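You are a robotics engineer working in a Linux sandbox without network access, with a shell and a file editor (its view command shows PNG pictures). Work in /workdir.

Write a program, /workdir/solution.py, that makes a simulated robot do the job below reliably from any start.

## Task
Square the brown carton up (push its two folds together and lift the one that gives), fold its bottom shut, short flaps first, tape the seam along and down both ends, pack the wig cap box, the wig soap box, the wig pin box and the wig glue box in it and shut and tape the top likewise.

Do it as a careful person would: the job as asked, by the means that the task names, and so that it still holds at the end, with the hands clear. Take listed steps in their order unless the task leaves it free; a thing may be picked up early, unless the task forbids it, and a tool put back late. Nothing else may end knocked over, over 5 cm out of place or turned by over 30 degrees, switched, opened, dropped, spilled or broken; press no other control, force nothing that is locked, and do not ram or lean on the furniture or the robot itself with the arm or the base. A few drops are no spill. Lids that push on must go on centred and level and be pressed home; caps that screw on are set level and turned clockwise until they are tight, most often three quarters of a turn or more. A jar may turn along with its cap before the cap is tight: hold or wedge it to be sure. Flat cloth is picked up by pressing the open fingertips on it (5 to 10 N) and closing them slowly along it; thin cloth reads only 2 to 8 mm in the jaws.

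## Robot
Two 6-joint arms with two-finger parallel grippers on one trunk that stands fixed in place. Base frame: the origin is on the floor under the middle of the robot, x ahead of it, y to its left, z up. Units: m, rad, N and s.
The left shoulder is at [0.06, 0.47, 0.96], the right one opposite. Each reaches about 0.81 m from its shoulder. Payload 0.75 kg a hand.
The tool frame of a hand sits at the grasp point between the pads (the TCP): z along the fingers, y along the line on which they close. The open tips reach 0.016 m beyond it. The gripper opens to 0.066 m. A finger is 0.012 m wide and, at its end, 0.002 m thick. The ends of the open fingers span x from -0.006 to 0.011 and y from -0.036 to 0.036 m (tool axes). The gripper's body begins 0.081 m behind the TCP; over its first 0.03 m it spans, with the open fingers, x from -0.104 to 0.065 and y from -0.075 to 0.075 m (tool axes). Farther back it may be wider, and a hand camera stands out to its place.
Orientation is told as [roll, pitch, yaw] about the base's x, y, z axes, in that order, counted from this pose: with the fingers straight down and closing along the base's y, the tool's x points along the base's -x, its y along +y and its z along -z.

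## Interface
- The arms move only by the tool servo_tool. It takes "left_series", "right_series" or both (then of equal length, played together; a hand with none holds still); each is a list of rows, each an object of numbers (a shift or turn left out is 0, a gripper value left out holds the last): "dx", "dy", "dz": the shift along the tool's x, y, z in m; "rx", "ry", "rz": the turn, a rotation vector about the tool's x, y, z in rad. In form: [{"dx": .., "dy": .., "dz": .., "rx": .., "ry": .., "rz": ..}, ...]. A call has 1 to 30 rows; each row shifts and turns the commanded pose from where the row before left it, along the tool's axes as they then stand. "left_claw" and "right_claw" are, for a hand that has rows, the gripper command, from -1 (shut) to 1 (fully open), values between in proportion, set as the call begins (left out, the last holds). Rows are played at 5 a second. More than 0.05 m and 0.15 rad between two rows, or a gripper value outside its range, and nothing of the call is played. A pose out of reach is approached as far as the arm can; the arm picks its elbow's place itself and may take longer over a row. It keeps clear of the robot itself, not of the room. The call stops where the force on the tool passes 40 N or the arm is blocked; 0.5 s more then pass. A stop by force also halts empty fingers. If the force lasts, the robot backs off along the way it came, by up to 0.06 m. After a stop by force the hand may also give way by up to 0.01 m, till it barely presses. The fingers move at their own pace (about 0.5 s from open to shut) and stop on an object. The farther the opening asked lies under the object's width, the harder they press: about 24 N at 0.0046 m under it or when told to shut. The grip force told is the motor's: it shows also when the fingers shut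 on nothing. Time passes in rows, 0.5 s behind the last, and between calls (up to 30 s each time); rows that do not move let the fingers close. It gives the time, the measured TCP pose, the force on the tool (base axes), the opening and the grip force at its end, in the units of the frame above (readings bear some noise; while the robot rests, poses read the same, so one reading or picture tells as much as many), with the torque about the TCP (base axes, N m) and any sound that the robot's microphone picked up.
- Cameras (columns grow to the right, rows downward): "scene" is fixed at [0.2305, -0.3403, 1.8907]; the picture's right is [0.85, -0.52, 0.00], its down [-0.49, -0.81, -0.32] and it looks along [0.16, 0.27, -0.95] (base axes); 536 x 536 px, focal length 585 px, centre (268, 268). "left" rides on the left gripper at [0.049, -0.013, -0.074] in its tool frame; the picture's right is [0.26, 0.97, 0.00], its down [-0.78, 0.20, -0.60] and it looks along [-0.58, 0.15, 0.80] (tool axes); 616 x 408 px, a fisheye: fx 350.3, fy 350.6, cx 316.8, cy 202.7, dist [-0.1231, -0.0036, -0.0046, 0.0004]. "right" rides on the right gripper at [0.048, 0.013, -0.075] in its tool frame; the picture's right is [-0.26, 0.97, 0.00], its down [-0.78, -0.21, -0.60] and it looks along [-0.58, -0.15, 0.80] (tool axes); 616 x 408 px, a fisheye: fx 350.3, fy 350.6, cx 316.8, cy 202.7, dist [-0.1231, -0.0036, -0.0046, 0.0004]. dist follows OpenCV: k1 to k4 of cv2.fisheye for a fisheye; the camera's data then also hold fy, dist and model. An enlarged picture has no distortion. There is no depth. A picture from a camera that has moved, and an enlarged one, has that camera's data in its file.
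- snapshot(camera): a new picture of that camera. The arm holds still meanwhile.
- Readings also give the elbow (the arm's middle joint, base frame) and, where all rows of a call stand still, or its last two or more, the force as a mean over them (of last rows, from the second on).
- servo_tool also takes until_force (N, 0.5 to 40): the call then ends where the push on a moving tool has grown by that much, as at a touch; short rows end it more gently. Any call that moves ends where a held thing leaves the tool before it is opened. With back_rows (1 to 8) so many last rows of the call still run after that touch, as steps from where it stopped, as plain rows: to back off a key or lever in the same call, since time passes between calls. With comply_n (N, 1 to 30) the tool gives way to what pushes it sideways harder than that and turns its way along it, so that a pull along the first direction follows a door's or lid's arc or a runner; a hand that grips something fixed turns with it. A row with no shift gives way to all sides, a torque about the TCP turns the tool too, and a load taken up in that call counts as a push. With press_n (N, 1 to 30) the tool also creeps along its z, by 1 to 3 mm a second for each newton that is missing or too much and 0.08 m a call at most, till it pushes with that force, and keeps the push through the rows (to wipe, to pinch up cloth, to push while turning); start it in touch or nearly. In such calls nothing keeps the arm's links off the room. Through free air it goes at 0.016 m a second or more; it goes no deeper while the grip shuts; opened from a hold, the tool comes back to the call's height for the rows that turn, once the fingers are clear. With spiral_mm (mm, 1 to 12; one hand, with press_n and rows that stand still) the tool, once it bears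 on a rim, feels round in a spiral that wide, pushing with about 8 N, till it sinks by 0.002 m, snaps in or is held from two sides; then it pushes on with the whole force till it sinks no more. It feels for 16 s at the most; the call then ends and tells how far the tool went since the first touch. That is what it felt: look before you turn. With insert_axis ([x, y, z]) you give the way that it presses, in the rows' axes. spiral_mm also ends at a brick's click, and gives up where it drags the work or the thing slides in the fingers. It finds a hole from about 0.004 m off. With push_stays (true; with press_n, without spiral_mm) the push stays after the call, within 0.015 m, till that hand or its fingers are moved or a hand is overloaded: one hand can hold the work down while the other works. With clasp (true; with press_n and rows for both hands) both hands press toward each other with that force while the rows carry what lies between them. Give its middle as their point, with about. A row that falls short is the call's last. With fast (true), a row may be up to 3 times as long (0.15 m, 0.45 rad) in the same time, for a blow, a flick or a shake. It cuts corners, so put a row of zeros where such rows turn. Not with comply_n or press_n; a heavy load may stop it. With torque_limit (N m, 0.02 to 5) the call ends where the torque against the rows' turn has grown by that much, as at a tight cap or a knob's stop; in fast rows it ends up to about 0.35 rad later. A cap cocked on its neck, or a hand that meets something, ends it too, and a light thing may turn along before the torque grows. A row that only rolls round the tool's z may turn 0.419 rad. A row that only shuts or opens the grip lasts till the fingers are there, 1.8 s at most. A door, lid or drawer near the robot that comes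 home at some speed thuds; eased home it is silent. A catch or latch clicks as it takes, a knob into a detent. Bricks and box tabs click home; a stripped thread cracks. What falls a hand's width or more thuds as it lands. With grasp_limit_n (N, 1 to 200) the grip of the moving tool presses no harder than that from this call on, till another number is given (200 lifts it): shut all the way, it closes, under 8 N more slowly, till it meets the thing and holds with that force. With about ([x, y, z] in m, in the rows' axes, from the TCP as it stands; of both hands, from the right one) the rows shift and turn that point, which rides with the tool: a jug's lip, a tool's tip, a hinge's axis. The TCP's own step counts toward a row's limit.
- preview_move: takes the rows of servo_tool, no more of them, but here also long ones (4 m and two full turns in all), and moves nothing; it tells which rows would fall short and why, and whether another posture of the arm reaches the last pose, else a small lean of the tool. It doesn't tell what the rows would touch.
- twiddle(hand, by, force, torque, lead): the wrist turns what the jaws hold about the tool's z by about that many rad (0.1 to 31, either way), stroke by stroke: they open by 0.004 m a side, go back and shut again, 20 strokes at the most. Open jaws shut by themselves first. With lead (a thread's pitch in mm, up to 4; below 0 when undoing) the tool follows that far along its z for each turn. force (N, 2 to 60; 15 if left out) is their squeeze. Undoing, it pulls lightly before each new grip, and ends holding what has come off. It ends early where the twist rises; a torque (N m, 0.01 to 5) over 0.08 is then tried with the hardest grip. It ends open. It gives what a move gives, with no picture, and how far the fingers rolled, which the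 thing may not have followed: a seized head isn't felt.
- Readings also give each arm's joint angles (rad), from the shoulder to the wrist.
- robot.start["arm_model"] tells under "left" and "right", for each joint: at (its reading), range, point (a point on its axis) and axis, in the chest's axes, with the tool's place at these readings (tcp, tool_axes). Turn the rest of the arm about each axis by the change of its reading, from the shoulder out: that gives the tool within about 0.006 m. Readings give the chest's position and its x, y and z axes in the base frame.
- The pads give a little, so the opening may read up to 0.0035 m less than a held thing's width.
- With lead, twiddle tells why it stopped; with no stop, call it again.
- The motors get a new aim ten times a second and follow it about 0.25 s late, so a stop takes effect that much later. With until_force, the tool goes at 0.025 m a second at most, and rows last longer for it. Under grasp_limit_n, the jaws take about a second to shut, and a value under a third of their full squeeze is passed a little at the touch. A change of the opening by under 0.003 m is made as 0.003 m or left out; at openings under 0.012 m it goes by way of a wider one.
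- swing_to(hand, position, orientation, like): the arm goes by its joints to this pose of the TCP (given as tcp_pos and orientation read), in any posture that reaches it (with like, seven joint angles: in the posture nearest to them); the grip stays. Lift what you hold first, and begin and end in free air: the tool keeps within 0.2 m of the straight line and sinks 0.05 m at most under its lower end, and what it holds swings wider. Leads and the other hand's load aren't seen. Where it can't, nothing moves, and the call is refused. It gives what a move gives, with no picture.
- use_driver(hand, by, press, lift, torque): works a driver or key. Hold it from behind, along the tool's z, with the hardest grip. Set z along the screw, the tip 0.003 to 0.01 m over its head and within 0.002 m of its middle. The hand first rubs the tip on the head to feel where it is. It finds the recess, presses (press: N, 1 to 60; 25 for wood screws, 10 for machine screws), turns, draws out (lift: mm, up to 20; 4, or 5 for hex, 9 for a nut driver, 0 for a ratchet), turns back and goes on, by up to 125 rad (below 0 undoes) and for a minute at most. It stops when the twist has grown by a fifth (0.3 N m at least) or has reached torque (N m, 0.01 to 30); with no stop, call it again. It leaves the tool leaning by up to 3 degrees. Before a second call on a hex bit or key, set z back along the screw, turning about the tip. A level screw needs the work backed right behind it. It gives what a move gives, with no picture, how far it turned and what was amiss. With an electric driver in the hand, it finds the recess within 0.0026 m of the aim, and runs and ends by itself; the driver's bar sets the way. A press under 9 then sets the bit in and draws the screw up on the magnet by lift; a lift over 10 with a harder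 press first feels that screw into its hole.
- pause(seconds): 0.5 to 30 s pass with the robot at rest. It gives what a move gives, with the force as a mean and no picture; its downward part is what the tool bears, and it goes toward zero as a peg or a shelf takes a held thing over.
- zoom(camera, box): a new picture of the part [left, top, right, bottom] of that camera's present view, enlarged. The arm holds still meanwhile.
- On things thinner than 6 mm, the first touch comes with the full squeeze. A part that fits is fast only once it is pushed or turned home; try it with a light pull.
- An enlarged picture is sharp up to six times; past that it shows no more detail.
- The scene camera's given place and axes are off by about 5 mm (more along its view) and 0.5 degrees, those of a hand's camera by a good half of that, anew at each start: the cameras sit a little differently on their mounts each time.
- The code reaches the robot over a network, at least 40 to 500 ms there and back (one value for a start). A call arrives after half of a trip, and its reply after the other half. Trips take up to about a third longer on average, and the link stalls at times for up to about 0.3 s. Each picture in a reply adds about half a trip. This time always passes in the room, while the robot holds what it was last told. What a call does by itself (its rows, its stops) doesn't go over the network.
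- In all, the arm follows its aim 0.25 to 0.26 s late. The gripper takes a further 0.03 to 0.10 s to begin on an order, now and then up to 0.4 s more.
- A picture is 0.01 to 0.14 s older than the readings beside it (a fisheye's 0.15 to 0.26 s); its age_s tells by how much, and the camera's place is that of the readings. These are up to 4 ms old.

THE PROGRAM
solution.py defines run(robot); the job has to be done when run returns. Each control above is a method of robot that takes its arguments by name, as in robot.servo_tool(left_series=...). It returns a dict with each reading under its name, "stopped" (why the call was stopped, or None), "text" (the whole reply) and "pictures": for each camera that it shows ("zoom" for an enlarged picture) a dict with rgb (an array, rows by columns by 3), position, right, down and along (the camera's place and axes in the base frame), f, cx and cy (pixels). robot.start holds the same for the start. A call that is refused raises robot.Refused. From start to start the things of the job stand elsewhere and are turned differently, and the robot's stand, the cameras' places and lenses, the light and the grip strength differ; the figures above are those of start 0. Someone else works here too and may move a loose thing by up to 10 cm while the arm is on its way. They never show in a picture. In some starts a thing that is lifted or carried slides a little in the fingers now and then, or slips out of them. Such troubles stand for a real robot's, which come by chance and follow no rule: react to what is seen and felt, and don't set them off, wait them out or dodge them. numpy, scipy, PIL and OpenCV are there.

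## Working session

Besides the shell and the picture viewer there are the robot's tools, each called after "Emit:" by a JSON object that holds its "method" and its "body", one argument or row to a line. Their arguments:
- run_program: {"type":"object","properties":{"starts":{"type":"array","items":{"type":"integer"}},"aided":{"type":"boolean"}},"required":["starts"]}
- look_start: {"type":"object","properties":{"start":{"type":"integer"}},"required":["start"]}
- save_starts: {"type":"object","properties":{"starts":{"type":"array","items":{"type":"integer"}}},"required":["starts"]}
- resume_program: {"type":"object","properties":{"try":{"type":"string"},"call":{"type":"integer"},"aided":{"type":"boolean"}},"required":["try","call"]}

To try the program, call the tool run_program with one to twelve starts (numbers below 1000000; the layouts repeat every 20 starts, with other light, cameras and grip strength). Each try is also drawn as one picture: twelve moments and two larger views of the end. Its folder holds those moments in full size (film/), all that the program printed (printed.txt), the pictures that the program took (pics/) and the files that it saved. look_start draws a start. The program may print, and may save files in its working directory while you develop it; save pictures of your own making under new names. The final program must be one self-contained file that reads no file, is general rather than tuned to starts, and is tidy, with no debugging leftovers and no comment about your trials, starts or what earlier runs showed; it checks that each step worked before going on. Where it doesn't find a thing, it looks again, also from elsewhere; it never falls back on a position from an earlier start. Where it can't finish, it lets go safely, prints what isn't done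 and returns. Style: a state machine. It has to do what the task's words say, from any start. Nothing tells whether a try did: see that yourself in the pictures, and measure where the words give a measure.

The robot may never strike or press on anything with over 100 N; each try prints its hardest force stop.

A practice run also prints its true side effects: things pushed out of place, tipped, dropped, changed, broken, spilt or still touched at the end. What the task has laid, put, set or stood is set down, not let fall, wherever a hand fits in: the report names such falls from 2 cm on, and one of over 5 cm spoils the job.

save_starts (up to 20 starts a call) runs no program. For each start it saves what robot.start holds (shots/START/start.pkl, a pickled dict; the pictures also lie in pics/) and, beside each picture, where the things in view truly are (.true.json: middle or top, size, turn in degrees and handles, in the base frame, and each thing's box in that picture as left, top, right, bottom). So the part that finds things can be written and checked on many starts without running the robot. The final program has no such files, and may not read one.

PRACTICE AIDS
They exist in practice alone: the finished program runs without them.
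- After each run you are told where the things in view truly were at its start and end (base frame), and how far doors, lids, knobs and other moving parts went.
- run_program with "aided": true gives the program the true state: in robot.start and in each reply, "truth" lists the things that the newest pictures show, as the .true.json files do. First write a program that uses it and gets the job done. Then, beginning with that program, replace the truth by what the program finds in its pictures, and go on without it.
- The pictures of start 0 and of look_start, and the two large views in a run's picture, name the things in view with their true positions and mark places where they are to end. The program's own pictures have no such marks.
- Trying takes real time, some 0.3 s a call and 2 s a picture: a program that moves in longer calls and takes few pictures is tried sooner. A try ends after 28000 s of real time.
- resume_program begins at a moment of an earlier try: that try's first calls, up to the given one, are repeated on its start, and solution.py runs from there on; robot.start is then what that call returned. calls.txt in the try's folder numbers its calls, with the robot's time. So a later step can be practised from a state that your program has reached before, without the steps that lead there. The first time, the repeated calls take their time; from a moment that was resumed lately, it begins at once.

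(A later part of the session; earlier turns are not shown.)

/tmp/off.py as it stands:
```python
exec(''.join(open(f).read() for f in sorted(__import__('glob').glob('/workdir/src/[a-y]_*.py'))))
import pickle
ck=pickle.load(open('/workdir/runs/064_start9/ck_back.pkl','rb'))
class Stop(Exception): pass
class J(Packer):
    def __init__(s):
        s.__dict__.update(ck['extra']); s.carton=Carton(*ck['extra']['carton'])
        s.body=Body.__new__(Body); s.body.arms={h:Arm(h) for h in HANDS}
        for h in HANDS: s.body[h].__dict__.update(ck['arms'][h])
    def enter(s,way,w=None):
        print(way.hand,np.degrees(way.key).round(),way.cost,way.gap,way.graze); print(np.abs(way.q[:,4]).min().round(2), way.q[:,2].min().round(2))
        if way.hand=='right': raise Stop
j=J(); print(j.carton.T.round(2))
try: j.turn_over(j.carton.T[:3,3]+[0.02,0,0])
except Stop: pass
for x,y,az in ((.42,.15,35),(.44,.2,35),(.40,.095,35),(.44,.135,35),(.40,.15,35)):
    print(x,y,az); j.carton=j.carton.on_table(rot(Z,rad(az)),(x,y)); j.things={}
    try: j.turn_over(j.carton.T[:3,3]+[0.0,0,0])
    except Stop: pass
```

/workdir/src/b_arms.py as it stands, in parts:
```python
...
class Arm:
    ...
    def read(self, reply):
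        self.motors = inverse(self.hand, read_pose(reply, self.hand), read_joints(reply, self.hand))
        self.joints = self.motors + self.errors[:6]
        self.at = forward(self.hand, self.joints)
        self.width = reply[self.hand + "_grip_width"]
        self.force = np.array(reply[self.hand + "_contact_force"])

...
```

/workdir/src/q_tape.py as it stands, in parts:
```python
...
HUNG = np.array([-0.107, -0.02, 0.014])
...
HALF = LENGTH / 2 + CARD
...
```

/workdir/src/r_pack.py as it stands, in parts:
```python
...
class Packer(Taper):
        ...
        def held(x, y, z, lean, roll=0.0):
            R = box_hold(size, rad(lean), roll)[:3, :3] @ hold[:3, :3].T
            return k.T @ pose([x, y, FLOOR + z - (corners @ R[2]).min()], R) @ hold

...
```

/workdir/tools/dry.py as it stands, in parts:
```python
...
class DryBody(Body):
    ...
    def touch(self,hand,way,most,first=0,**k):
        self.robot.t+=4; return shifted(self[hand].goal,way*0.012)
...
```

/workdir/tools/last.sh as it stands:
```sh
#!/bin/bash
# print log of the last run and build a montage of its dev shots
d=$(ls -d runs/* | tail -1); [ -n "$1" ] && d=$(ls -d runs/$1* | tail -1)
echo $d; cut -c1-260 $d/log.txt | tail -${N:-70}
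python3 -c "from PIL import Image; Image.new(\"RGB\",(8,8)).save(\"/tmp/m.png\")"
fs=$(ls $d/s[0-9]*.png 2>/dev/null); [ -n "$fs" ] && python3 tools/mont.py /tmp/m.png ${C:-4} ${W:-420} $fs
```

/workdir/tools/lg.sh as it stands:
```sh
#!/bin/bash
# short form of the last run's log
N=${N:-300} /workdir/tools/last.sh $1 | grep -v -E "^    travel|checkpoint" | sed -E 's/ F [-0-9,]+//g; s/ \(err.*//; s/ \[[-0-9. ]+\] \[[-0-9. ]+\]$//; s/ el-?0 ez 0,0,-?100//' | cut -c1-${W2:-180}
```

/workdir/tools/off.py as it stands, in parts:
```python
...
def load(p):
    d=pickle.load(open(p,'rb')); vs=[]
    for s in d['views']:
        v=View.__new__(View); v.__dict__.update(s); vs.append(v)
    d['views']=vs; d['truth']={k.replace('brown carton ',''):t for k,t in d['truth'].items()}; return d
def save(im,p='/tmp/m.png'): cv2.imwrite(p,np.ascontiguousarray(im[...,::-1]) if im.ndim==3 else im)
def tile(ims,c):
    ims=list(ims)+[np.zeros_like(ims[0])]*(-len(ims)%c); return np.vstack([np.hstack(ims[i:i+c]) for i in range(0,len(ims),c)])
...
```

```bash
cd /workdir; for s in 0 14; do echo == $s; grep -n "" runs/090_start$s/log.txt | sed -n '1,40p' | grep -v -E "travel|checkpoint|array|^[0-9]+: +\[" | cut -c1-200; done; echo == 2;  N=300 W2=200 tools/lg.sh 090_start2 | sed -n '8,60p'
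```

```text
== 0
6:    left (0, 80) cost 0.2 gap 198 graze inf [-0.26 -0.01  1.81 -0.28  1.15  1.38] [-0.26 -0.01  1.81 -0.28  1.15  1.38]
8:    right (0, 280) cost 0.1 gap 218 graze inf [ 0.68  0.26  1.46  0.16  1.15 -0.92] [ 0.68  0.26  1.46  0.16  1.15 -0.92]
10:[57 t70] flat L 422,322,1001 m 1,-1,1 F -11,4,-3 w66 R 421,-143,998 m 0,-1,-1 F -14,-10,-5 w66
11:     carton 500,90,746 ex az90 el0 ez 100,0,0 corner 2.0 bottom 0,0,0,0 top 0,0,0,0 (err 0 n7)
13:drag [-0.07  0.    0.  ]
14:    right (0, 280) cost 0.0 gap 218 graze inf [ 0.68  0.26  1.46  0.16  1.15 -0.92] [ 0.68  0.26  1.46  0.16  1.15 -0.92]
15:    left 0 cost 1.1 gap 86 graze inf [-0.63  0.85  1.1   0.    1.19 -0.63] [-0.71  0.67  1.45  0.    1.03 -0.71]
17:    left (0, 240) cost 0.3 gap 107 graze inf [ 0.17 -0.21  2.59 -1.56  1.15 -0.77] [ 0.17 -0.21  2.59 -1.56  1.15 -0.77]
19:    right (0, 280) cost 0.0 gap 181 graze inf [ 0.79  0.09  1.69  0.13  1.07 -0.8 ] [ 0.79  0.09  1.69  0.13  1.07 -0.8 ]
21:[72 t89] dragged L 345,335,986 m 0,0,0 F 12,1,-6 w66 R 351,-143,999 m 1,-1,-1 F 12,10,0 w66
22:     carton 435,91,746 ex az91 el0 ez 100,1,0 corner 2.0 bottom 0,0,0,0 top 0,0,0,0 (err 1 n7)
24:    left (15, -1, 8) cost 7.1 gap 6 graze 6 [-0.31  0.35  2.16 -0.71  0.36 -1.21] [-0.33  0.47  1.99 -1.14  0.68 -0.96]
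26:    right (0, 1, 0) cost 0.6 gap 17 graze 32 [ 0.58  0.62  1.66  0.72  0.69 -1.53] [ 0.59  0.39  1.5   0.67  0.97 -1.3 ]
29:[91 t111] pressed L 432,281,760 m 3,-4,5 F 3,18,9 w0 R 438,-108,758 m 1,1,-3 F 15,-13,-7 w0
30:     carton 435,86,746 ex az90 el0 ez 100,0,0 corner 2.0 bottom 0,0,0,0 top 0,0,0,0 (err 1 n10)
32:[92 t114] opening L 432,279,762 m 3,-7,7 F 6,8,7 w0 R 436,-102,804 m 0,-2,-3 F -2,-17,-8 w0
33:     carton 434,90,767 ex az90 el-7 ez 100,0,0 corner 2.1 bottom 0,0,0,0 top 0,0,0,0 (err 1 n10)
34:[93 t121] opened L 430,128,897 m -4,-6,2 F 0,0,-9 w0 R 433,-59,899 m -3,4,-3 F 4,3,2 w0
35:     carton 432,114,746 ex az90 el0 ez 100,-1,0 corner 2.0 bottom 0,0,0,0 top 0,0,0,0 (err 1 n10)
36:[94 t138] held L 430,128,897 m -4,-6,2 F 0,0,-9 w0 R 433,-59,899 m -3,4,-3 F 4,3,2 w0
37:     carton 432,114,746 ex az90 el0 ez 100,-1,0 corner 2.0 bottom 0,0,0,0 top 0,0,0,0 (err 1 n10)
38:    left (0, 240) cost 0.2 gap 154 graze inf [ 0.05 -0.39  2.45 -1.46  1.07 -1.14] [ 0.05 -0.39  2.45 -1.46  1.07 -1.14]
40:    right (0, 240) cost 0.2 gap 193 graze inf [ 0.88 -0.12  1.77 -0.18  0.99 -1.19] [ 0.88 -0.12  1.77 -0.18  0.99 -1.19]
== 14
6:    left (0, 80) cost 0.2 gap 204 graze inf [-0.39  0.05  1.75 -0.24  1.13  1.24] [-0.39  0.05  1.75 -0.24  1.13  1.24]
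8:    right (0, 280) cost 0.1 gap 202 graze inf [ 0.58  0.16  1.6   0.19  1.12 -1.03] [ 0.58  0.16  1.6   0.19  1.12 -1.03]
10:[57 t72] flat L 423,271,1000 m 0,-1,0 F -11,5,-2 w66 R 420,-191,999 m 0,0,-1 F -12,-8,-4 w66
11:     carton 500,40,746 ex az90 el0 ez 100,0,0 corner 2.0 bottom 0,0,0,0 top 0,0,0,0 (err 0 n7)
13:drag [-0.07   0.007  0.   ]
14:    right (0, 280) cost 0.0 gap 202 graze inf [ 0.58  0.16  1.6   0.19  1.12 -1.03] [ 0.58  0.16  1.6   0.19  1.12 -1.03]
15:    left 0 cost 2.0 gap 83 graze inf [-0.7   0.89  1.02 -0.01  1.13 -0.69] [-0.78  0.69  1.41  0.    0.94 -0.78]
17:    left (0, 240) cost 0.4 gap 106 graze inf [-0.05 -0.21  2.6  -1.73  1.   -0.75] [-0.05 -0.21  2.6  -1.73  1.   -0.75]
19:    right (0, 280) cost 0.0 gap 181 graze inf [ 0.71 -0.    1.81  0.16  1.06 -0.9 ] [ 0.71 -0.    1.81  0.16  1.06 -0.9 ]
21:[72 t91] dragged L 346,292,984 m 1,2,-1 F 11,-2,-5 w66 R 350,-185,1000 m 1,-1,0 F 12,9,3 w66
22:     carton 442,49,746 ex az93 el0 ez 100,6,0 corner 2.0 bottom 0,0,0,0 top 0,0,0,0 (err 1 n7)
24:    left (15, 1, 0) cost 5.9 gap 8 graze 18 [-0.44  0.37  2.12 -0.58  0.31  1.64] [-0.29  0.5   2.04 -1.38  0.75  2.42]
26:    right (0, 1, 8) cost 1.8 gap 14 graze 32 [ 0.53  0.62  1.6   0.49  0.8  -1.42] [ 0.57  0.45  1.41  0.66  1.04 -1.33]
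29:[90 t114] pressed L 429,236,763 m 1,-5,5 F 2,20,9 w0 R 451,-146,757 m -2,0,-5 F 13,-15,-4 w0
30:     carton 443,46,747 ex az93 el-0 ez 100,5,0 corner 2.0 bottom 0,0,0,0 top 0,0,0,0 (err 1 n9)
32:[91 t117] opening L 429,235,763 m 1,-6,6 F 3,8,9 w0 R 451,-141,801 m -2,-4,-7 F -1,-18,-8 w0
33:     carton 443,49,770 ex az93 el-7 ez 100,5,0 corner 2.0 bottom 0,0,0,0 top 0,0,0,0 (err 0 n9)
34:[92 t123] opened L 431,127,897 m -6,-6,1 F 0,0,-9 w0 R 444,-53,900 m -4,7,-1 F 3,2,5 w0
35:     carton 434,113,746 ex az92 el0 ez 100,3,0 corner 2.0 bottom 0,0,0,0 top 0,0,0,0 (err 1 n10)
36:[93 t141] held L 431,127,897 m -6,-6,1 F 0,0,-9 w0 R 444,-53,900 m -4,7,-1 F 3,2,5 w0
37:     carton 434,113,746 ex az92 el0 ez 100,3,0 corner 2.0 bottom 0,0,0,0 top 0,0,0,0 (err 1 n10)
38:    left (0, 160) cost 0.3 gap 199 graze inf [-0.48 -0.55  2.29 -0.15  0.57  2.37] [-0.48 -0.55  2.29 -0.15  0.57  2.37]
40:    right (0, 240) cost 0.2 gap 189 graze inf [ 0.87 -0.11  1.76 -0.18  0.99 -1.2 ] [ 0.87 -0.11  1.76 -0.18  0.99 -1.2 ]
== 2
    right (0, 280) cost 0.2 gap 216 graze inf
[57 t66] flat L 420,220,1000 m 0,-2,0 w66 R 423,-242,999 m 0,0,-1 w66
     carton 500,-10,746 ex az90 el0 ez 100,0,0 corner 2.0 bottom 0,0,0,0 top 0,0,0,0
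drag [-0.07  0.    0.  ]
    left (0, 80) cost 0.0 gap 200 graze inf
    right 0 cost 3.6 gap 79 graze inf
    left (0, 80) cost 0.0 gap 181 graze inf
    right (0, 120) cost 0.4 gap 106 graze inf
[72 t84] dragged L 348,221,1001 m -1,-1,0 w66 R 345,-254,985 m 0,0,-2 w66
     carton 447,-12,746 ex az82 el0 ez 99,-13,0 corner 2.0 bottom 0,0,0,0 top 0,0,0,0
    left (15, 1, 0) cost 29.0 gap -17 graze 18
    right (0, -1, 0) cost 1.0 gap 22 graze 32
    table {'left': array([ 0. ,  0. , -0.1]), 'right': array([ 0. ,  0. , -2.4])}
[88 t102] pressed L 472,182,757 m 2,-1,1 w0 R 423,-207,757 m 3,0,0 w0
     carton 448,-8,746 ex az82 el0 ez 99,-14,0 corner 2.0 bottom 0,0,0,0 top 0,0,0,0
    span 368.9 363.5 {'left': array([ 0.2,  1.8, -0.1]), 'right': array([ 0.2,  1.2, -2.4])}
[89 t105] opening L 471,183,757 m 2,-1,0 w0 R 422,-197,805 m 0,1,2 w0
     carton 448,-4,770 ex az81 el-0 ez 99,-15,0 corner 21.0 bottom 0,0,0,0 top 0,0,0,0
[91 t113] opened L 463,132,893 m -3,-3,-1 w0 R 438,-59,897 m -2,2,-1 w0
     carton 449,38,889 ex az82 el41 ez 99,-14,0 corner 135.0 bottom 0,0,0,0 top 0,0,0,0
[92 t130] held L 463,132,893 m -3,-3,-1 w0 R 438,-59,897 m -2,2,-1 w0
     carton 450,36,893 ex az82 el43 ez 99,-15,0 corner 135.0 bottom 0,0,0,0 top 0,0,0,0
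    left (0, 140) cost 0.3 gap 184 graze inf
    right (0, 100) cost 0.4 gap 193 graze inf
[103 t144] square L 368,296,1067 m 0,0,0 w66 R 375,-184,1058 m 0,0,0 w66
     carton 458,61,819 ex az79 el-0 ez 98,-19,0 corner 90.3 bottom 0,0,0,0 top 0,0,0,0
    left (0, 140) cost 0.0 gap 180 graze inf
    right (np.float64(0.3490658503988659), np.float64(-0.7853981633974483), 1, -0.04) cost 4.2 gap 14 graze inf
    pinched 0.0029
[109 t157] hanging L 371,294,1070 m 2,-1,2 w66 R 332,80,1049 m -3,2,-7 w3
     carton 345,165,935 ex az37 el-1 ez 11,-17,-98 corner 85.4 bottom -4,0,-12,0 top 0,0,0,0
[110 t159] down L 371,293,1070 m 2,-2,2 w66 R 394,-9,974 m -1,-1,-3 w2
     carton 403,92,878 ex az35 el-1 ez -3,3,-100 corner 82.6 bottom 0,0,-2,0 top 0,0,0,0
    left (0, 140) cost 0.1 gap 182 graze inf
    right (0, 180) cost 0.2 gap 153 graze inf
[121 t170] legs L 302,323,1114 m 0,0,-1 w66 R 300,-147,1112 m -1,0,0 w66
     carton 398,94,866 ex az33 corner 81.9 bottom 0,0,-1,0 top 1,0,1,0
    right (35, -10, 1) cost 8.2 gap 10 graze 3
    left (20, -28, 1) cost 16.4 gap 0 graze -4
[127 t185] pushed L 488,114,888 m -2,-3,0 w0 R 343,11,888 m 1,0,-3 w0
     carton 404,96,866 ex az34 corner 87.2 bottom -1,154,-1,157 top 1,0,3,0
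[127 t185] settled L 488,114,888 m -2,-3,0 w0 R 343,11,888 m 1,0,-3 w0
     carton 404,96,866 ex az34 corner 87.2 bottom -1,154,-1,157 top 1,0,3,0
[128 t193] held L 488,114,888 m -2,-3,0 w0 R 343,11,888 m 1,0,-3 w0
     carton 404,96,866 ex az34 corner 87.2 bottom -1,154,-1,157 top 1,0,3,0
    left (0, 40) cost 0.1 gap 181 graze inf
    right (0, 40) cost 0.7 gap 145 graze inf
[138 t205] short0 L 324,328,1119 m 0,0,-1 w66 R 325,-151,1109 m 0,0,0 w66
     carton 403,99,866 ex az35 corner 87.4 bottom -1,102,-1,102 top 0,0,1,0
    right (36, -20, 0) cost 0.7 gap 59 graze 14
    left (12, 20, 90) cost 0.2 gap 27 graze 12
[144 t215] pushed L 395,125,934 m -1,2,1 w0 R 427,60,932 m 14,-9,2 w0
     carton 411,94,866 ex az32 corner 87.4 bottom 90,98,90,98 top 0,0,2,0
```

```bash
cd /workdir; grep -h -E "table|span" runs/090_start{0,14,2,5}/log.txt | cut -c1-200; grep -h -E "table \{|span|pressed|opening|left \([0-9]+, -?1" runs/08[45]*/log.txt | cut -c1-200;  python3 - <<'E'
import pickle,numpy as np
np.set_printoptions(precision=3,suppress=True,linewidth=200)
def hist(p):
    out=[]
    with open(p,'rb') as f:
        while 1:
            try: out.append(pickle.load(f))
            except EOFError: return out
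for s in (0,5,14,2):
    print('==',s)
    for n,k,r,arms in hist('runs/090_start%d/hist.pkl'%s):
        if 77<=n<=92:
            a=arms['left']; print(n,k,np.array(r['left_tcp_pos']),np.array(r['left_contact_force']),'goal',a['goal'][:3,3],'prev at',a['at'][:3,3])
E
```

```text
    table {'left': array([ 0. ,  0. , -1.2]), 'right': array([0. , 0. , 1.3])}
    span 366.2 359.8 {'left': array([ 0. , -0.7, -1.2]), 'right': array([ 0. , -2.1,  1.3])}
    table {'left': array([0. , 0. , 0.9]), 'right': array([0., 0., 1.])}
    span 360.4 356.9 {'left': array([ 0.2, -3.7,  0.9]), 'right': array([-0. ,  0.5,  1. ])}
    table {'left': array([ 0. ,  0. , -0.1]), 'right': array([ 0. ,  0. , -2.4])}
    span 368.9 363.5 {'left': array([ 0.2,  1.8, -0.1]), 'right': array([ 0.2,  1.2, -2.4])}
    table = self.body.touch(hand, -Z, 0.03, 0.008)
    left (15, 1, 8) cost 4.3 gap 14 graze inf [-0.39  0.29  2.26 -0.54  0.28  1.71] [-0.37  0.42  2.12 -1.23  0.64  2.28]
[70 t84] opening L 399,280,757 m 3,0,0 F 7,16,2 w0 R 400,-102,759 m 0,0,-3 F 16,-9,-7 w0
[71 t88] opening L 398,281,757 m 2,0,0 F 1,14,4 w0 R 402,-98,805 m 2,-5,-3 F -4,-24,-8 w0
    left (15, 1, 0) cost 5.4 gap 8 graze 18 [-0.35  0.29  2.28 -0.81  0.31  2.02] [-0.31  0.46  2.14 -1.41  0.76  2.5 ]
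    table {'left': array([0. , 0. , 1.3]), 'right': array([0. , 0. , 1.4])}
[75 t89] pressed L 396,280,757 m -1,-2,0 F 3,20,1 w0 R 400,-103,761 m 0,1,-2 F 13,-11,-6 w0
    span 362.2 357.6 {'left': array([-0. , -3.3,  1.3]), 'right': array([0. , 1.5, 1.4])}
[76 t92] opening L 395,280,758 m -1,-2,0 F 4,12,-2 w0 R 398,-96,807 m -1,0,-2 F -2,-15,-9 w0
    left (0, 160) cost 0.4 gap 188 graze inf [-0.61 -0.69  2.37  0.02  0.61  2.14] [-0.61 -0.69  2.37  0.02  0.61  2.14]
    left (0, 160) cost 0.0 gap 188 graze inf [-0.63 -0.69  2.37  0.05  0.61  2.1 ] [-0.63 -0.69  2.37  0.05  0.61  2.1 ]
    left (0, 140) cost 0.1 gap 180 graze inf [-0.46 -0.7   2.14 -0.06  1.02  1.98] [-0.46 -0.7   2.14 -0.06  1.02  1.98]
== 0
77 servo_tool [0.421 0.298 0.767] [-2.4  2.1  5.7] goal [0.429 0.302 0.768] prev at [0.427 0.303 0.795]
78 servo_tool [0.42  0.298 0.758] [-8.7  3.1  8.6] goal [0.429 0.302 0.76 ] prev at [0.425 0.302 0.768]
79 servo_tool [0.423 0.297 0.755] [-7.5  2.8  6.8] goal [0.429 0.302 0.756] prev at [0.424 0.302 0.759]
80 servo_tool [0.424 0.297 0.754] [-14.2   6.7  16.5] goal [0.429 0.302 0.752] prev at [0.427 0.301 0.756]
81 servo_tool [0.425 0.296 0.754] [-21.    9.2  22.6] goal [0.429 0.302 0.748] prev at [0.428 0.301 0.755]
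82 servo_tool [0.425 0.296 0.754] [-21.6   9.1  24.5] goal [0.429 0.302 0.748] prev at [0.43  0.3   0.755]
83 servo_tool [0.425 0.296 0.754] [-21.7   8.8  23.9] goal [0.429 0.302 0.748] prev at [0.43  0.3   0.755]
84 servo_tool [0.425 0.296 0.754] [-20.2   8.8  24.3] goal [0.429 0.302 0.748] prev at [0.43  0.3   0.755]
85 servo_tool [0.426 0.296 0.754] [-18.8   8.   22.9] goal [0.429 0.302 0.748] prev at [0.43  0.3   0.755]
86 servo_tool [0.425 0.288 0.756] [-2.6  2.3 -5.1] goal [0.429 0.292 0.755] prev at [0.43  0.3   0.755]
87 servo_tool [0.425 0.288 0.756] [-1.6  1.3 -4.8] goal [0.429 0.292 0.755] prev at [0.429 0.293 0.756]
88 servo_tool [0.426 0.288 0.756] [-1.2  2.3 -5.1] goal [0.429 0.292 0.755] prev at [0.43  0.293 0.757]
89 servo_tool [0.426 0.288 0.757] [-0.2  1.4 -5.1] goal [0.429 0.292 0.755] prev at [0.43  0.292 0.757]
90 servo_tool [0.429 0.281 0.757] [-11.9  11.5  15.2] goal [0.43  0.281 0.755] prev at [0.43  0.292 0.757]
91 servo_tool [0.428 0.277 0.759] [ 3.3 18.1  9.2] goal [0.43  0.286 0.755] prev at [0.433 0.286 0.758]
92 servo_tool [0.428 0.274 0.761] [6.4 8.4 7.2] goal [0.43  0.286 0.755] prev at [0.432 0.281 0.76 ]
== 5
77 servo_tool [0.43  0.305 0.766] [-6.5  4.1  6.4] goal [0.431 0.302 0.768] prev at [0.428 0.302 0.793]
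78 servo_tool [0.431 0.304 0.759] [-10.1   3.3   8.4] goal [0.431 0.302 0.76 ] prev at [0.426 0.301 0.764]
79 servo_tool [0.432 0.304 0.758] [-14.5   3.9  13. ] goal [0.431 0.302 0.756] prev at [0.427 0.301 0.757]
80 servo_tool [0.433 0.303 0.757] [-15.5   8.2  20.8] goal [0.431 0.302 0.752] prev at [0.428 0.3   0.756]
81 servo_tool [0.437 0.303 0.759] [ 5.7 -0.5 -0.3] goal [0.431 0.302 0.748] prev at [0.43  0.3   0.756]
== 14
77 servo_tool [0.431 0.262 0.772] [3.3 0.1 5.5] goal [0.427 0.26  0.768] prev at [0.427 0.259 0.796]
78 servo_tool [0.428 0.263 0.762] [-8.3  4.6  7.6] goal [0.427 0.26  0.76 ] prev at [0.426 0.259 0.769]
79 servo_tool [0.43  0.263 0.76 ] [-10.2   9.   16.4] goal [0.427 0.26  0.756] prev at [0.424 0.259 0.759]
80 servo_tool [0.431 0.262 0.76 ] [-14.    9.6  20.5] goal [0.427 0.26  0.752] prev at [0.425 0.259 0.758]
81 servo_tool [0.431 0.262 0.76 ] [-13.    8.7  20.4] goal [0.427 0.26  0.752] prev at [0.427 0.259 0.757]
82 servo_tool [0.431 0.262 0.76 ] [-15.    9.8  20.2] goal [0.427 0.26  0.752] prev at [0.427 0.259 0.757]
83 servo_tool [0.431 0.262 0.759] [-13.6   9.8  20.3] goal [0.427 0.26  0.752] prev at [0.427 0.259 0.757]
84 servo_tool [0.432 0.262 0.759] [-13.6   9.9  20.5] goal [0.427 0.26  0.752] prev at [0.427 0.259 0.757]
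85 servo_tool [0.433 0.253 0.763] [-4.8  3.4 -1.5] goal [0.427 0.25  0.757] prev at [0.427 0.259 0.757]
86 servo_tool [0.433 0.253 0.763] [-4.2  2.3 -2. ] goal [0.427 0.25  0.757] prev at [0.428 0.25  0.761]
87 servo_tool [0.433 0.252 0.763] [-2.3  1.1 -3.3] goal [0.427 0.25  0.757] prev at [0.428 0.249 0.761]
88 servo_tool [0.433 0.252 0.764] [-1.2  1.3 -3.3] goal [0.427 0.25  0.757] prev at [0.429 0.249 0.761]
89 servo_tool [0.434 0.244 0.763] [-13.2   9.2  11.3] goal [0.428 0.239 0.757] prev at [0.429 0.249 0.761]
90 servo_tool [0.433 0.239 0.765] [ 1.8 19.5  9.3] goal [0.428 0.241 0.757] prev at [0.429 0.241 0.76 ]
91 servo_tool [0.434 0.238 0.765] [3.2 7.8 8.7] goal [0.428 0.241 0.757] prev at [0.429 0.236 0.763]
92 servo_tool [0.439 0.129 0.904] [-0.5  0.5 -8.9] goal [0.437 0.133 0.895] prev at [0.429 0.235 0.763]
== 2
77 servo_tool [0.485 0.198 0.774] [-3.5  2.8  4.6] goal [0.471 0.198 0.768] prev at [0.469 0.198 0.795]
78 servo_tool [0.485 0.199 0.765] [-11.1   5.8   6.6] goal [0.471 0.198 0.76 ] prev at [0.469 0.198 0.767]
79 servo_tool [0.486 0.199 0.763] [-18.    8.7  12.7] goal [0.471 0.198 0.756] prev at [0.469 0.199 0.758]
80 servo_tool [0.487 0.199 0.763] [-23.8  12.4  18.7] goal [0.471 0.198 0.752] prev at [0.469 0.199 0.757]
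81 servo_tool [0.487 0.199 0.763] [-23.6  12.6  17.8] goal [0.471 0.198 0.752] prev at [0.47  0.198 0.756]
82 servo_tool [0.487 0.199 0.763] [-22.9  11.6  17.8] goal [0.471 0.198 0.752] prev at [0.47  0.198 0.756]
83 servo_tool [0.487 0.199 0.763] [-21.1  11.   17.1] goal [0.471 0.198 0.752] prev at [0.471 0.198 0.756]
84 servo_tool [0.487 0.199 0.763] [-20.   10.8  16.7] goal [0.471 0.198 0.752] prev at [0.471 0.198 0.756]
85 servo_tool [0.488 0.199 0.763] [-18.7   9.4  15.9] goal [0.471 0.198 0.752] prev at [0.471 0.198 0.756]
86 servo_tool [0.484 0.188 0.765] [-12.6   7.3   4.1] goal [0.47  0.188 0.756] prev at [0.471 0.198 0.756]
87 servo_tool [0.488 0.183 0.764] [-12.7  13.5   9.3] goal [0.468 0.177 0.756] prev at [0.468 0.188 0.758]
88 servo_tool [0.488 0.182 0.764] [17.5 15.1  2.9] goal [0.469 0.184 0.756] prev at [0.472 0.183 0.757]
89 servo_tool [0.488 0.183 0.764] [10.1  9.1  2.3] goal [0.469 0.184 0.756] prev at [0.472 0.182 0.757]
90 servo_tool [0.484 0.148 0.881] [-2.7  3.4 -9.6] goal [0.466 0.135 0.894] prev at [0.471 0.183 0.757]
91 servo_tool [0.481 0.132 0.902] [ -2.2   4.  -10.3] goal [0.466 0.135 0.894] prev at [0.465 0.147 0.873]
92 pause [0.482 0.131 0.91 ] [ 5.4  0.9 -6.2] goal [0.466 0.135 0.894] prev at [0.463 0.132 0.893]
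```

```bash
cd /workdir; N=300 W2=200 tools/lg.sh 090_start2 | sed -n '60,200p' | grep -v -E "^ *File|^ +\^|Traceback|^    (self|j\.|try|raise)|~~"
```

```text
     carton 411,94,866 ex az32 corner 87.4 bottom 90,98,90,98 top 0,0,2,0
[145 t219] held L 395,125,934 m -1,2,1 w0 R 427,60,932 m 14,-9,2 w0
     carton 411,94,866 ex az32 corner 87.4 bottom 90,98,90,98 top 0,0,2,0
    left (0, 40) cost 0.2 gap 229 graze inf
    right (0, 0) cost 0.1 gap 201 graze inf
[154 t227] long0 L 329,333,1121 m 0,1,0 w66 R 333,-143,1114 m -1,-1,0 w66
     carton 408,97,866 ex az31 corner 87.4 bottom 51,98,51,98 top 2,0,0,0
    left (0, 80) cost 0.3 gap 96 graze inf
    left 0 cost 0.5 gap 23 graze inf
[162 t236] over L m 0,1,0 w50.1 R m 2,1,1 w66.0 | gun pinch -94,-19,74 pivot 0 play -0.2 roller -265,-10,-144 lean 90 axis 0,0,57 own -86 90 grip 0.0
[164 t239] gripped L m 0,0,-2 w21.7 R m 2,1,2 w66.0 | gun pinch -95,-17,2 pivot 0 play -0.0 roller -266,-10,-144 lean 90 axis 0,0,57 own -94 90 grip 28.1
[165 t243] lifted L m 1,-1,1 w21.7 R m 2,1,2 w66.0 | gun pinch -94,-15,-1 pivot 89 play 0.4 roller -314,-17,-52 lean 32 axis -31,30,38 own -0 41 grip 27.7
[166 t245] hangs L m -1,0,2 w22.0 R m 2,1,2 w66.0 | gun pinch -98,-15,-3 pivot 127 play -0.4 roller -213,-113,-114 lean 2 axis -38,43,3 own -0 3 grip 6.5
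[168 t248] stands L m 2,0,-5 w21.7 R m 3,1,3 w66.0 | gun pinch -97,-17,-3 pivot 127 play -0.6 roller -210,-101,-161 lean 16 axis -40,41,2 own 20 2 grip 27.1
[169 t249] open L m 1,1,-5 w25.7 R m 3,1,3 w66.0 | gun pinch -99,-18,-4 pivot 127 play -2.4 roller -210,-100,-164 lean 16 axis -35,46,0 own 19 0 grip 0.1
[170 t250] slid L m 0,0,1 w25.7 R m 3,1,3 w66.0 | gun pinch -45,-18,-11 pivot 128 play -3.7 roller -212,-100,-164 lean 14 axis -35,46,0 own 18 0 grip 0.6
[172 t253] lifted L m -1,-2,-2 w22.4 R m 3,1,3 w66.0 | gun pinch -44,-16,-11 pivot 129 play -3.1 roller -209,-102,-126 lean 13 axis -40,41,0 own 17 0 grip 28.1
[173 t253] gun L 507,272,989 m -1,2,-2 w22 R 331,-144,1118 m -2,-2,3 w66
     carton 408,97,866 ex az31 corner 87.4 bottom 51,98,51,98 top 2,0,0,0
    left 0 cost 1.0 gap 248 graze inf
    right (0, 340) cost 0.1 gap 121 graze inf
    right (0, 120) cost 0.6 gap 139 graze inf
   measured 129.0369993598982 [-0.0448 -0.0221 -0.0088]
    right (35, -1) cost 0.6 gap 114 graze inf
    left 0 cost 1.0 gap 89 graze inf
[194 t281] [-0.146, -0.043, 0.0, 0.0, 0.0, 0.0] L m 0,2,0 w22.2 R m 0,0,-6 w50.8 | gun pinch -45,-23,-8 pivot 130 play -2.6 roller -137,-6,-41 lean -3 axis 5,57,-1 own -3 -1 grip 27.8
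[195 t282] [-0.13, -0.043, 10.0, 0.052, 3.5, 0.0] L m 0,0,1 w21.8 R m 0,0,-6 w50.8 | gun pinch -47,-24,-9 pivot 130 play 0.8 roller -126,-3,-44 lean 9 axis 3,57,-1 own 9 -1 grip 27.4
[196 t284] [-0.124, -0.043, 10.0, 0.052, 3.5, 0.0] L m -1,0,1 w21.8 R m 0,0,-6 w50.8 | gun pinch -47,-24,-9 pivot 130 play 0.9 roller -125,-3,-44 lean 9 axis 2,57,-1 own 9 -1 grip 27.8
  .. call 197 servo_tool ['heard: rip']
[197 t284] [-0.118, -0.043, 10.0, 0.052, 3.5, 0.0] L m -3,0,1 w21.8 R m 0,0,-6 w50.8 | gun pinch -48,-23,-10 pivot 129 play 2.4 roller -126,1,-44 lean 11 axis 1,57,0 own 11 -0 grip 28.1
  .. call 198 servo_tool ['heard: rip']
[198 t286] [-0.112, -0.004, 10.0, 0.052, 3.5, 0.0] L m -4,-3,1 w22.0 R m 0,0,-6 w50.8 | gun pinch -48,-23,-10 pivot 129 play 2.9 roller -124,-1,-5 lean 12 axis 1,57,0 own 12 -0 grip 28.2
[199 t288] [-0.108, 0.022, 6.0, 0.0, 0.0, 0.0] L m -1,-1,-1 w21.7 R m 0,0,-6 w50.8 | gun pinch -47,-23,-9 pivot 129 play 0.9 roller -114,0,19 lean 7 axis 1,57,0 own 7 0 grip 27.8
  .. call 200 servo_tool ['heard: rip']
[200 t290] [-0.108, 0.012, 8.0, 0.0, 0.0, 6.0] L m -8,-2,-12 w21.7 R m 0,0,-6 w51.0 | gun pinch -47,-23,-9 pivot 129 play 1.5 roller -125,-5,-3 lean 10 axis -1,57,-1 own 10 -1 grip 28.1
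[201 t292] [-0.045, 0.012, 8.0, 0.0, 0.0, 7.0] L m -25,-3,-19 w25.7 R m 2,-3,-6 w51.0 | gun pinch -51,-24,-6 pivot 132 play 11.3 roller -127,-30,-5 lean 24 axis 9,56,-10 own 23 -10 grip 28.4
  .. call 202 servo_tool ['heard: snap']
  .. call 205 servo_tool ['heard: rip']
[205 t299] [0.06, 0.012, 8.0, 0.0, 0.0, 7.0] L m -18,1,-17 w23.4 R m 3,7,-32 w0.0 | gun pinch -55,-23,-4 pivot 132 play 7.2 roller 1,-24,-11 lean 19 axis 0,57,-6 own 19 -6 grip 27.8
[206 t301] [0.106, 0.012, 8.0, 0.0, 0.0, 6.0] L m -20,1,-14 w27.7 R m 3,7,-33 w0.0 | gun pinch -58,-24,-1 pivot 139 play 15.1 roller 12,-56,3 lean 29 axis 12,53,-19 own 25 -19 grip 28.0
[207 t303] [0.138, 0.02, 54.0, 0.0, 0.0, 0.0] L m -23,5,11 w28.3 R m 2,9,-33 w0.0 | gun pinch -62,-20,-3 pivot 140 play 16.4 roller 65,-51,83 lean 75 axis -6,53,-21 own 74 -21 grip 28.6
[208 t304] [0.138, -0.006, 54.0, 0.0, 0.0, 0.0] L m -20,6,14 w30.8 R m 2,9,-33 w0.0 | gun pinch -64,-20,-2 pivot 143 play 20.4 roller 61,-60,78 lean 80 axis -7,51,-25 own 79 -26 grip 27.9
[209 t306] [0.126, -0.006, 52.0, -0.105, -3.5, 0.0] L m -16,0,9 w27.6 R m 2,9,-33 w0.0 | gun pinch -63,-20,-2 pivot 144 play 15.0 roller 57,-69,61 lean 75 axis -10,53,-19 own 75 -19 grip 27.6
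[210 t307] [0.12, -0.006, 52.0, -0.105, -3.5, 0.0] L m -13,2,8 w26.8 R m 2,8,-33 w0.0 | gun pinch -64,-20,-1 pivot 144 play 14.5 roller 53,-69,57 lean 75 axis -10,53,-19 own 74 -19 grip 27.9
[211 t308] [0.114, -0.006, 52.0, -0.105, -3.5, 0.0] L m -12,2,7 w26.3 R m 2,8,-34 w0.0 | gun pinch -65,-20,-1 pivot 145 play 14.1 roller 50,-71,55 lean 74 axis -12,54,-17 own 74 -17 grip 28.3
[212 t309] [0.108, -0.006, 52.0, -0.105, -3.5, 0.0] L m -12,0,7 w25.5 R m 3,8,-34 w0.0 | gun pinch -64,-20,-1 pivot 145 play 12.2 roller 48,-74,47 lean 72 axis -12,54,-16 own 72 -16 grip 28.0
[213 t310] [0.102, -0.006, 52.0, -0.105, -3.5, 0.0] L m -11,1,6 w24.8 R m 3,8,-34 w0.0 | gun pinch -65,-20,-1 pivot 146 play 11.1 roller 46,-77,43 lean 70 axis -13,54,-16 own 71 -16 grip 28.2
[214 t311] [0.096, -0.006, 52.0, -0.105, -3.5, 0.0] L m -11,1,7 w24.3 R m 3,8,-35 w0.0 | gun pinch -64,-21,-1 pivot 148 play 9.3 roller 45,-80,38 lean 68 axis -14,53,-15 own 69 -15 grip 27.9
[215 t312] [0.09, -0.006, 52.0, -0.105, -3.5, 0.0] L m -10,1,6 w23.8 R m 3,7,-35 w0.0 | gun pinch -64,-20,0 pivot 148 play 8.8 roller 42,-82,34 lean 67 axis -15,53,-14 own 68 -14 grip 27.8
[216 t314] [0.084, -0.04, 52.0, -0.105, -3.5, 0.0] L m -14,0,7 w23.5 R m 3,8,-36 w0.0 | gun pinch -64,-21,0 pivot 150 play 7.8 roller 34,-88,4 lean 68 axis -17,53,-15 own 69 -15 grip 28.0
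[217 t315] [0.084, -0.04, 44.0, -0.105, -3.5, 0.0] L m -12,-1,4 w23.5 R m 3,8,-36 w0.0 | gun pinch -64,-21,-1 pivot 150 play 7.4 roller 33,-90,-5 lean 59 axis -15,53,-17 own 60 -17 grip 27.4
[218 t316] [0.084, -0.04, 38.0, -0.105, -3.5, 0.0] L m -12,-1,4 w23.5 R m 3,8,-36 w0.0 | gun pinch -63,-22,0 pivot 150 play 7.1 roller 31,-89,-10 lean 53 axis -13,53,-18 own 54 -18 grip 28.0
  .. call 219 servo_tool ['heard: snap']
[219 t317] [0.084, -0.04, 32.0, -0.105, -3.5, 0.0] L m -11,-1,1 w23.4 R m 3,8,-36 w0.0 | gun pinch -63,-22,-1 pivot 151 play 7.4 roller 29,-92,-14 lean 47 axis -12,52,-20 own 48 -20 grip 28.0
[220 t320] [0.114, 0.08, 5.0, 0.0, 0.0, 0.0] L m 1,-1,2 w21.8 R m 5,5,-36 w0.0 | gun pinch -62,-23,0 pivot 149 play -1.8 roller 121,-80,77 lean 3 axis -2,54,-20 own 3 -20 grip 28.4
[222 t322] taped L 309,61,1200 m -1,0,2 w22 R 390,4,998 m 2,-2,2 w0
     carton 252,-58,849 ex az90 el-0 ez 34,0,-94 corner 87.4 bottom 90,93,90,94 top 1,0,1,0
    left 0 cost 1.6 gap 71 graze inf
    right (0, 240) cost 0.4 gap 145 graze inf
    right (1, 100) cost 2.6 gap 155 graze inf
   measured 148.94956509238497 [-0.0649 -0.0138 -0.0003]
    left 0 cost 0.5 gap 23 graze inf
[235 t340] above L m 0,0,0 w21.8 R m 0,0,-1 w66.0 | gun pinch -62,-16,-3 pivot 149 play -1.2 roller -359,239,-177 lean 19 axis 15,52,-19 own 19 0 grip 27.9
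[236 t342] stands L m -1,0,0 w21.8 R m 0,0,-1 w66.0 | gun pinch -62,-16,-3 pivot 149 play -0.6 roller -367,221,-232 lean 20 axis 14,52,-19 own 20 0 grip 27.9
[237 t342] open L m -3,-1,-2 w25.7 R m 0,0,-1 w66.0 | gun pinch -60,-18,-3 pivot 149 play -2.0 roller -366,221,-232 lean 19 axis 15,52,-19 own 19 0 grip 0.4
[238 t345] slid L m 0,-1,0 w25.7 R m 0,0,-1 w66.0 | gun pinch -94,-18,8 pivot 109 play -0.5 roller -366,221,-232 lean 20 axis 15,52,-19 own 20 0 grip 0.2
[239 t346] shut L m 0,-1,-1 w21.7 R m 0,0,-1 w66.0 | gun pinch -94,-17,8 pivot 109 play 0.1 roller -366,221,-232 lean 21 axis 15,52,-19 own 21 0 grip 27.5
[240 t348] tilted L m 1,1,-2 w21.7 R m 0,0,-1 w66.0 | gun pinch -100,-16,8 pivot 110 play 0.1 roller -366,222,-225 lean 4 axis 14,55,7 own 11 26 grip 28.1
[242 t352] lies L m 0,2,4 w22.0 R m 0,0,-2 w66.0 | gun pinch -100,-17,11 pivot -1 play -0.8 roller -295,341,-246 lean -40 axis -1,18,55 own -165 88 grip 11.8
[244 t355] left L m 2,-1,0 w45.0 R m 0,0,-2 w66.0 | gun pinch -102,-19,84 pivot -0 play 1.1 roller -299,342,-253 lean -35 axis 0,19,54 own -94 90 grip 0.1
[245 t355] back L 409,328,869 m 0,-2,0 w45 R 327,-34,1172 m 1,0,-2 w66
     carton 252,-58,849 ex az90 el-0 ez 34,0,-94 corner 87.4 bottom 90,93,90,94 top 1,0,1,0
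    left (0, 300) cost 0.5 gap 136 graze inf
    right (0, 20) cost 0.6 gap 114 graze inf
[250 t362] tape0 L 353,175,1011 m 2,-1,0 w66 R 137,-255,1040 m 0,0,0 w66
     carton 252,-58,849 ex az90 el-0 ez 34,0,-94 corner 87.4 bottom 90,93,90,94 top 1,0,1,0
    left (0, 340) cost 0.2 gap 172 graze inf
    right (0, 40) cost 0.2 gap 167 graze inf
[261 t370] back0 L 182,183,1096 m -1,0,-1 w66 R 179,-303,1093 m 0,0,0 w66
     carton 252,-58,849 ex az90 el-0 ez 33,0,-94 corner 87.4 bottom 90,93,90,94 top 1,0,1,1
    left (8, -60) cost 684.7 gap -148 graze 34
<run_path>.Trouble: the left hand can't get at its work
```

View /workdir/runs/090_start2/film.png

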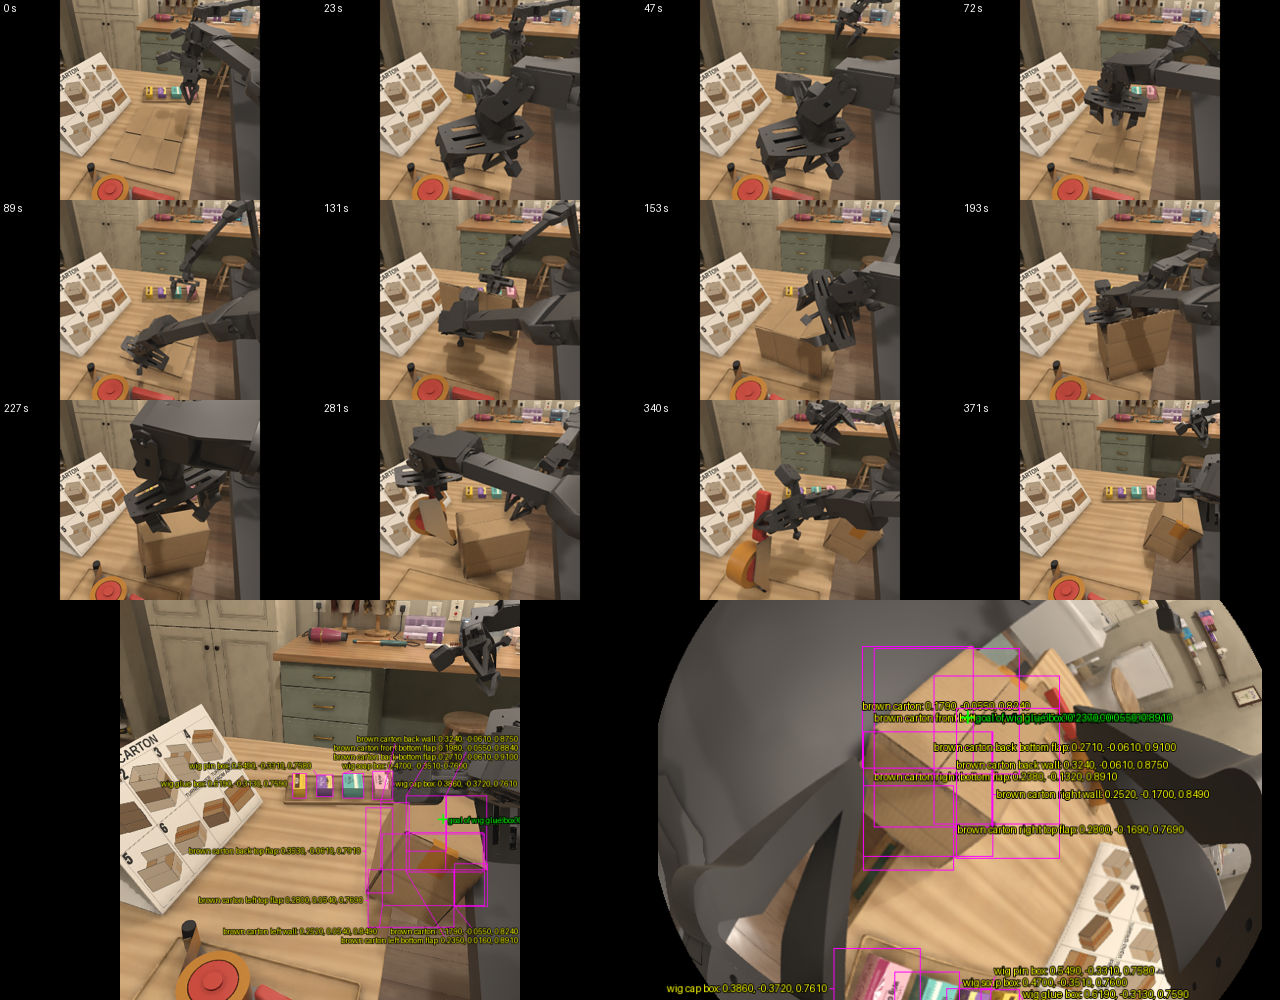

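```bash
cd /workdir
ls keep/d090 | tr '\n' ' '; python3 - <<'E'
exec(open('/workdir/tools/off.py').read())
ims=[]
for f in sorted(glob.glob('keep/d090/2_*gun*.pkl')+glob.glob('keep/d090/2_*held.pkl')):
    ims+=[v.rgb for v in load(f)['views']]
save(tile(ims,3)[::1,::1])
E
```

```text
0_v_057_flat.pkl 0_v_072_dragged.pkl 0_v_105_square.pkl 0_v_123_legs.pkl 0_v_cal.pkl 14_v_057_flat.pkl 14_v_072_dragged.pkl 14_v_104_square.pkl 14_v_122_legs.pkl 14_v_cal.pkl 2_v_057_flat.pkl 2_v_072_dragged.pkl 2_v_103_square.pkl 2_v_121_legs.pkl 2_v_138_short0.pkl 2_v_154_long0.pkl 2_v_158_gun.pkl 2_v_162_gunover.pkl 2_v_186_held.pkl 2_v_233_held.pkl 2_v_253_tape0.pkl 2_v_261_back0.pkl 2_v_cal.pkl 5_v_057_flat.pkl 5_v_072_dragged.pkl 5_v_cal.pkl 
```

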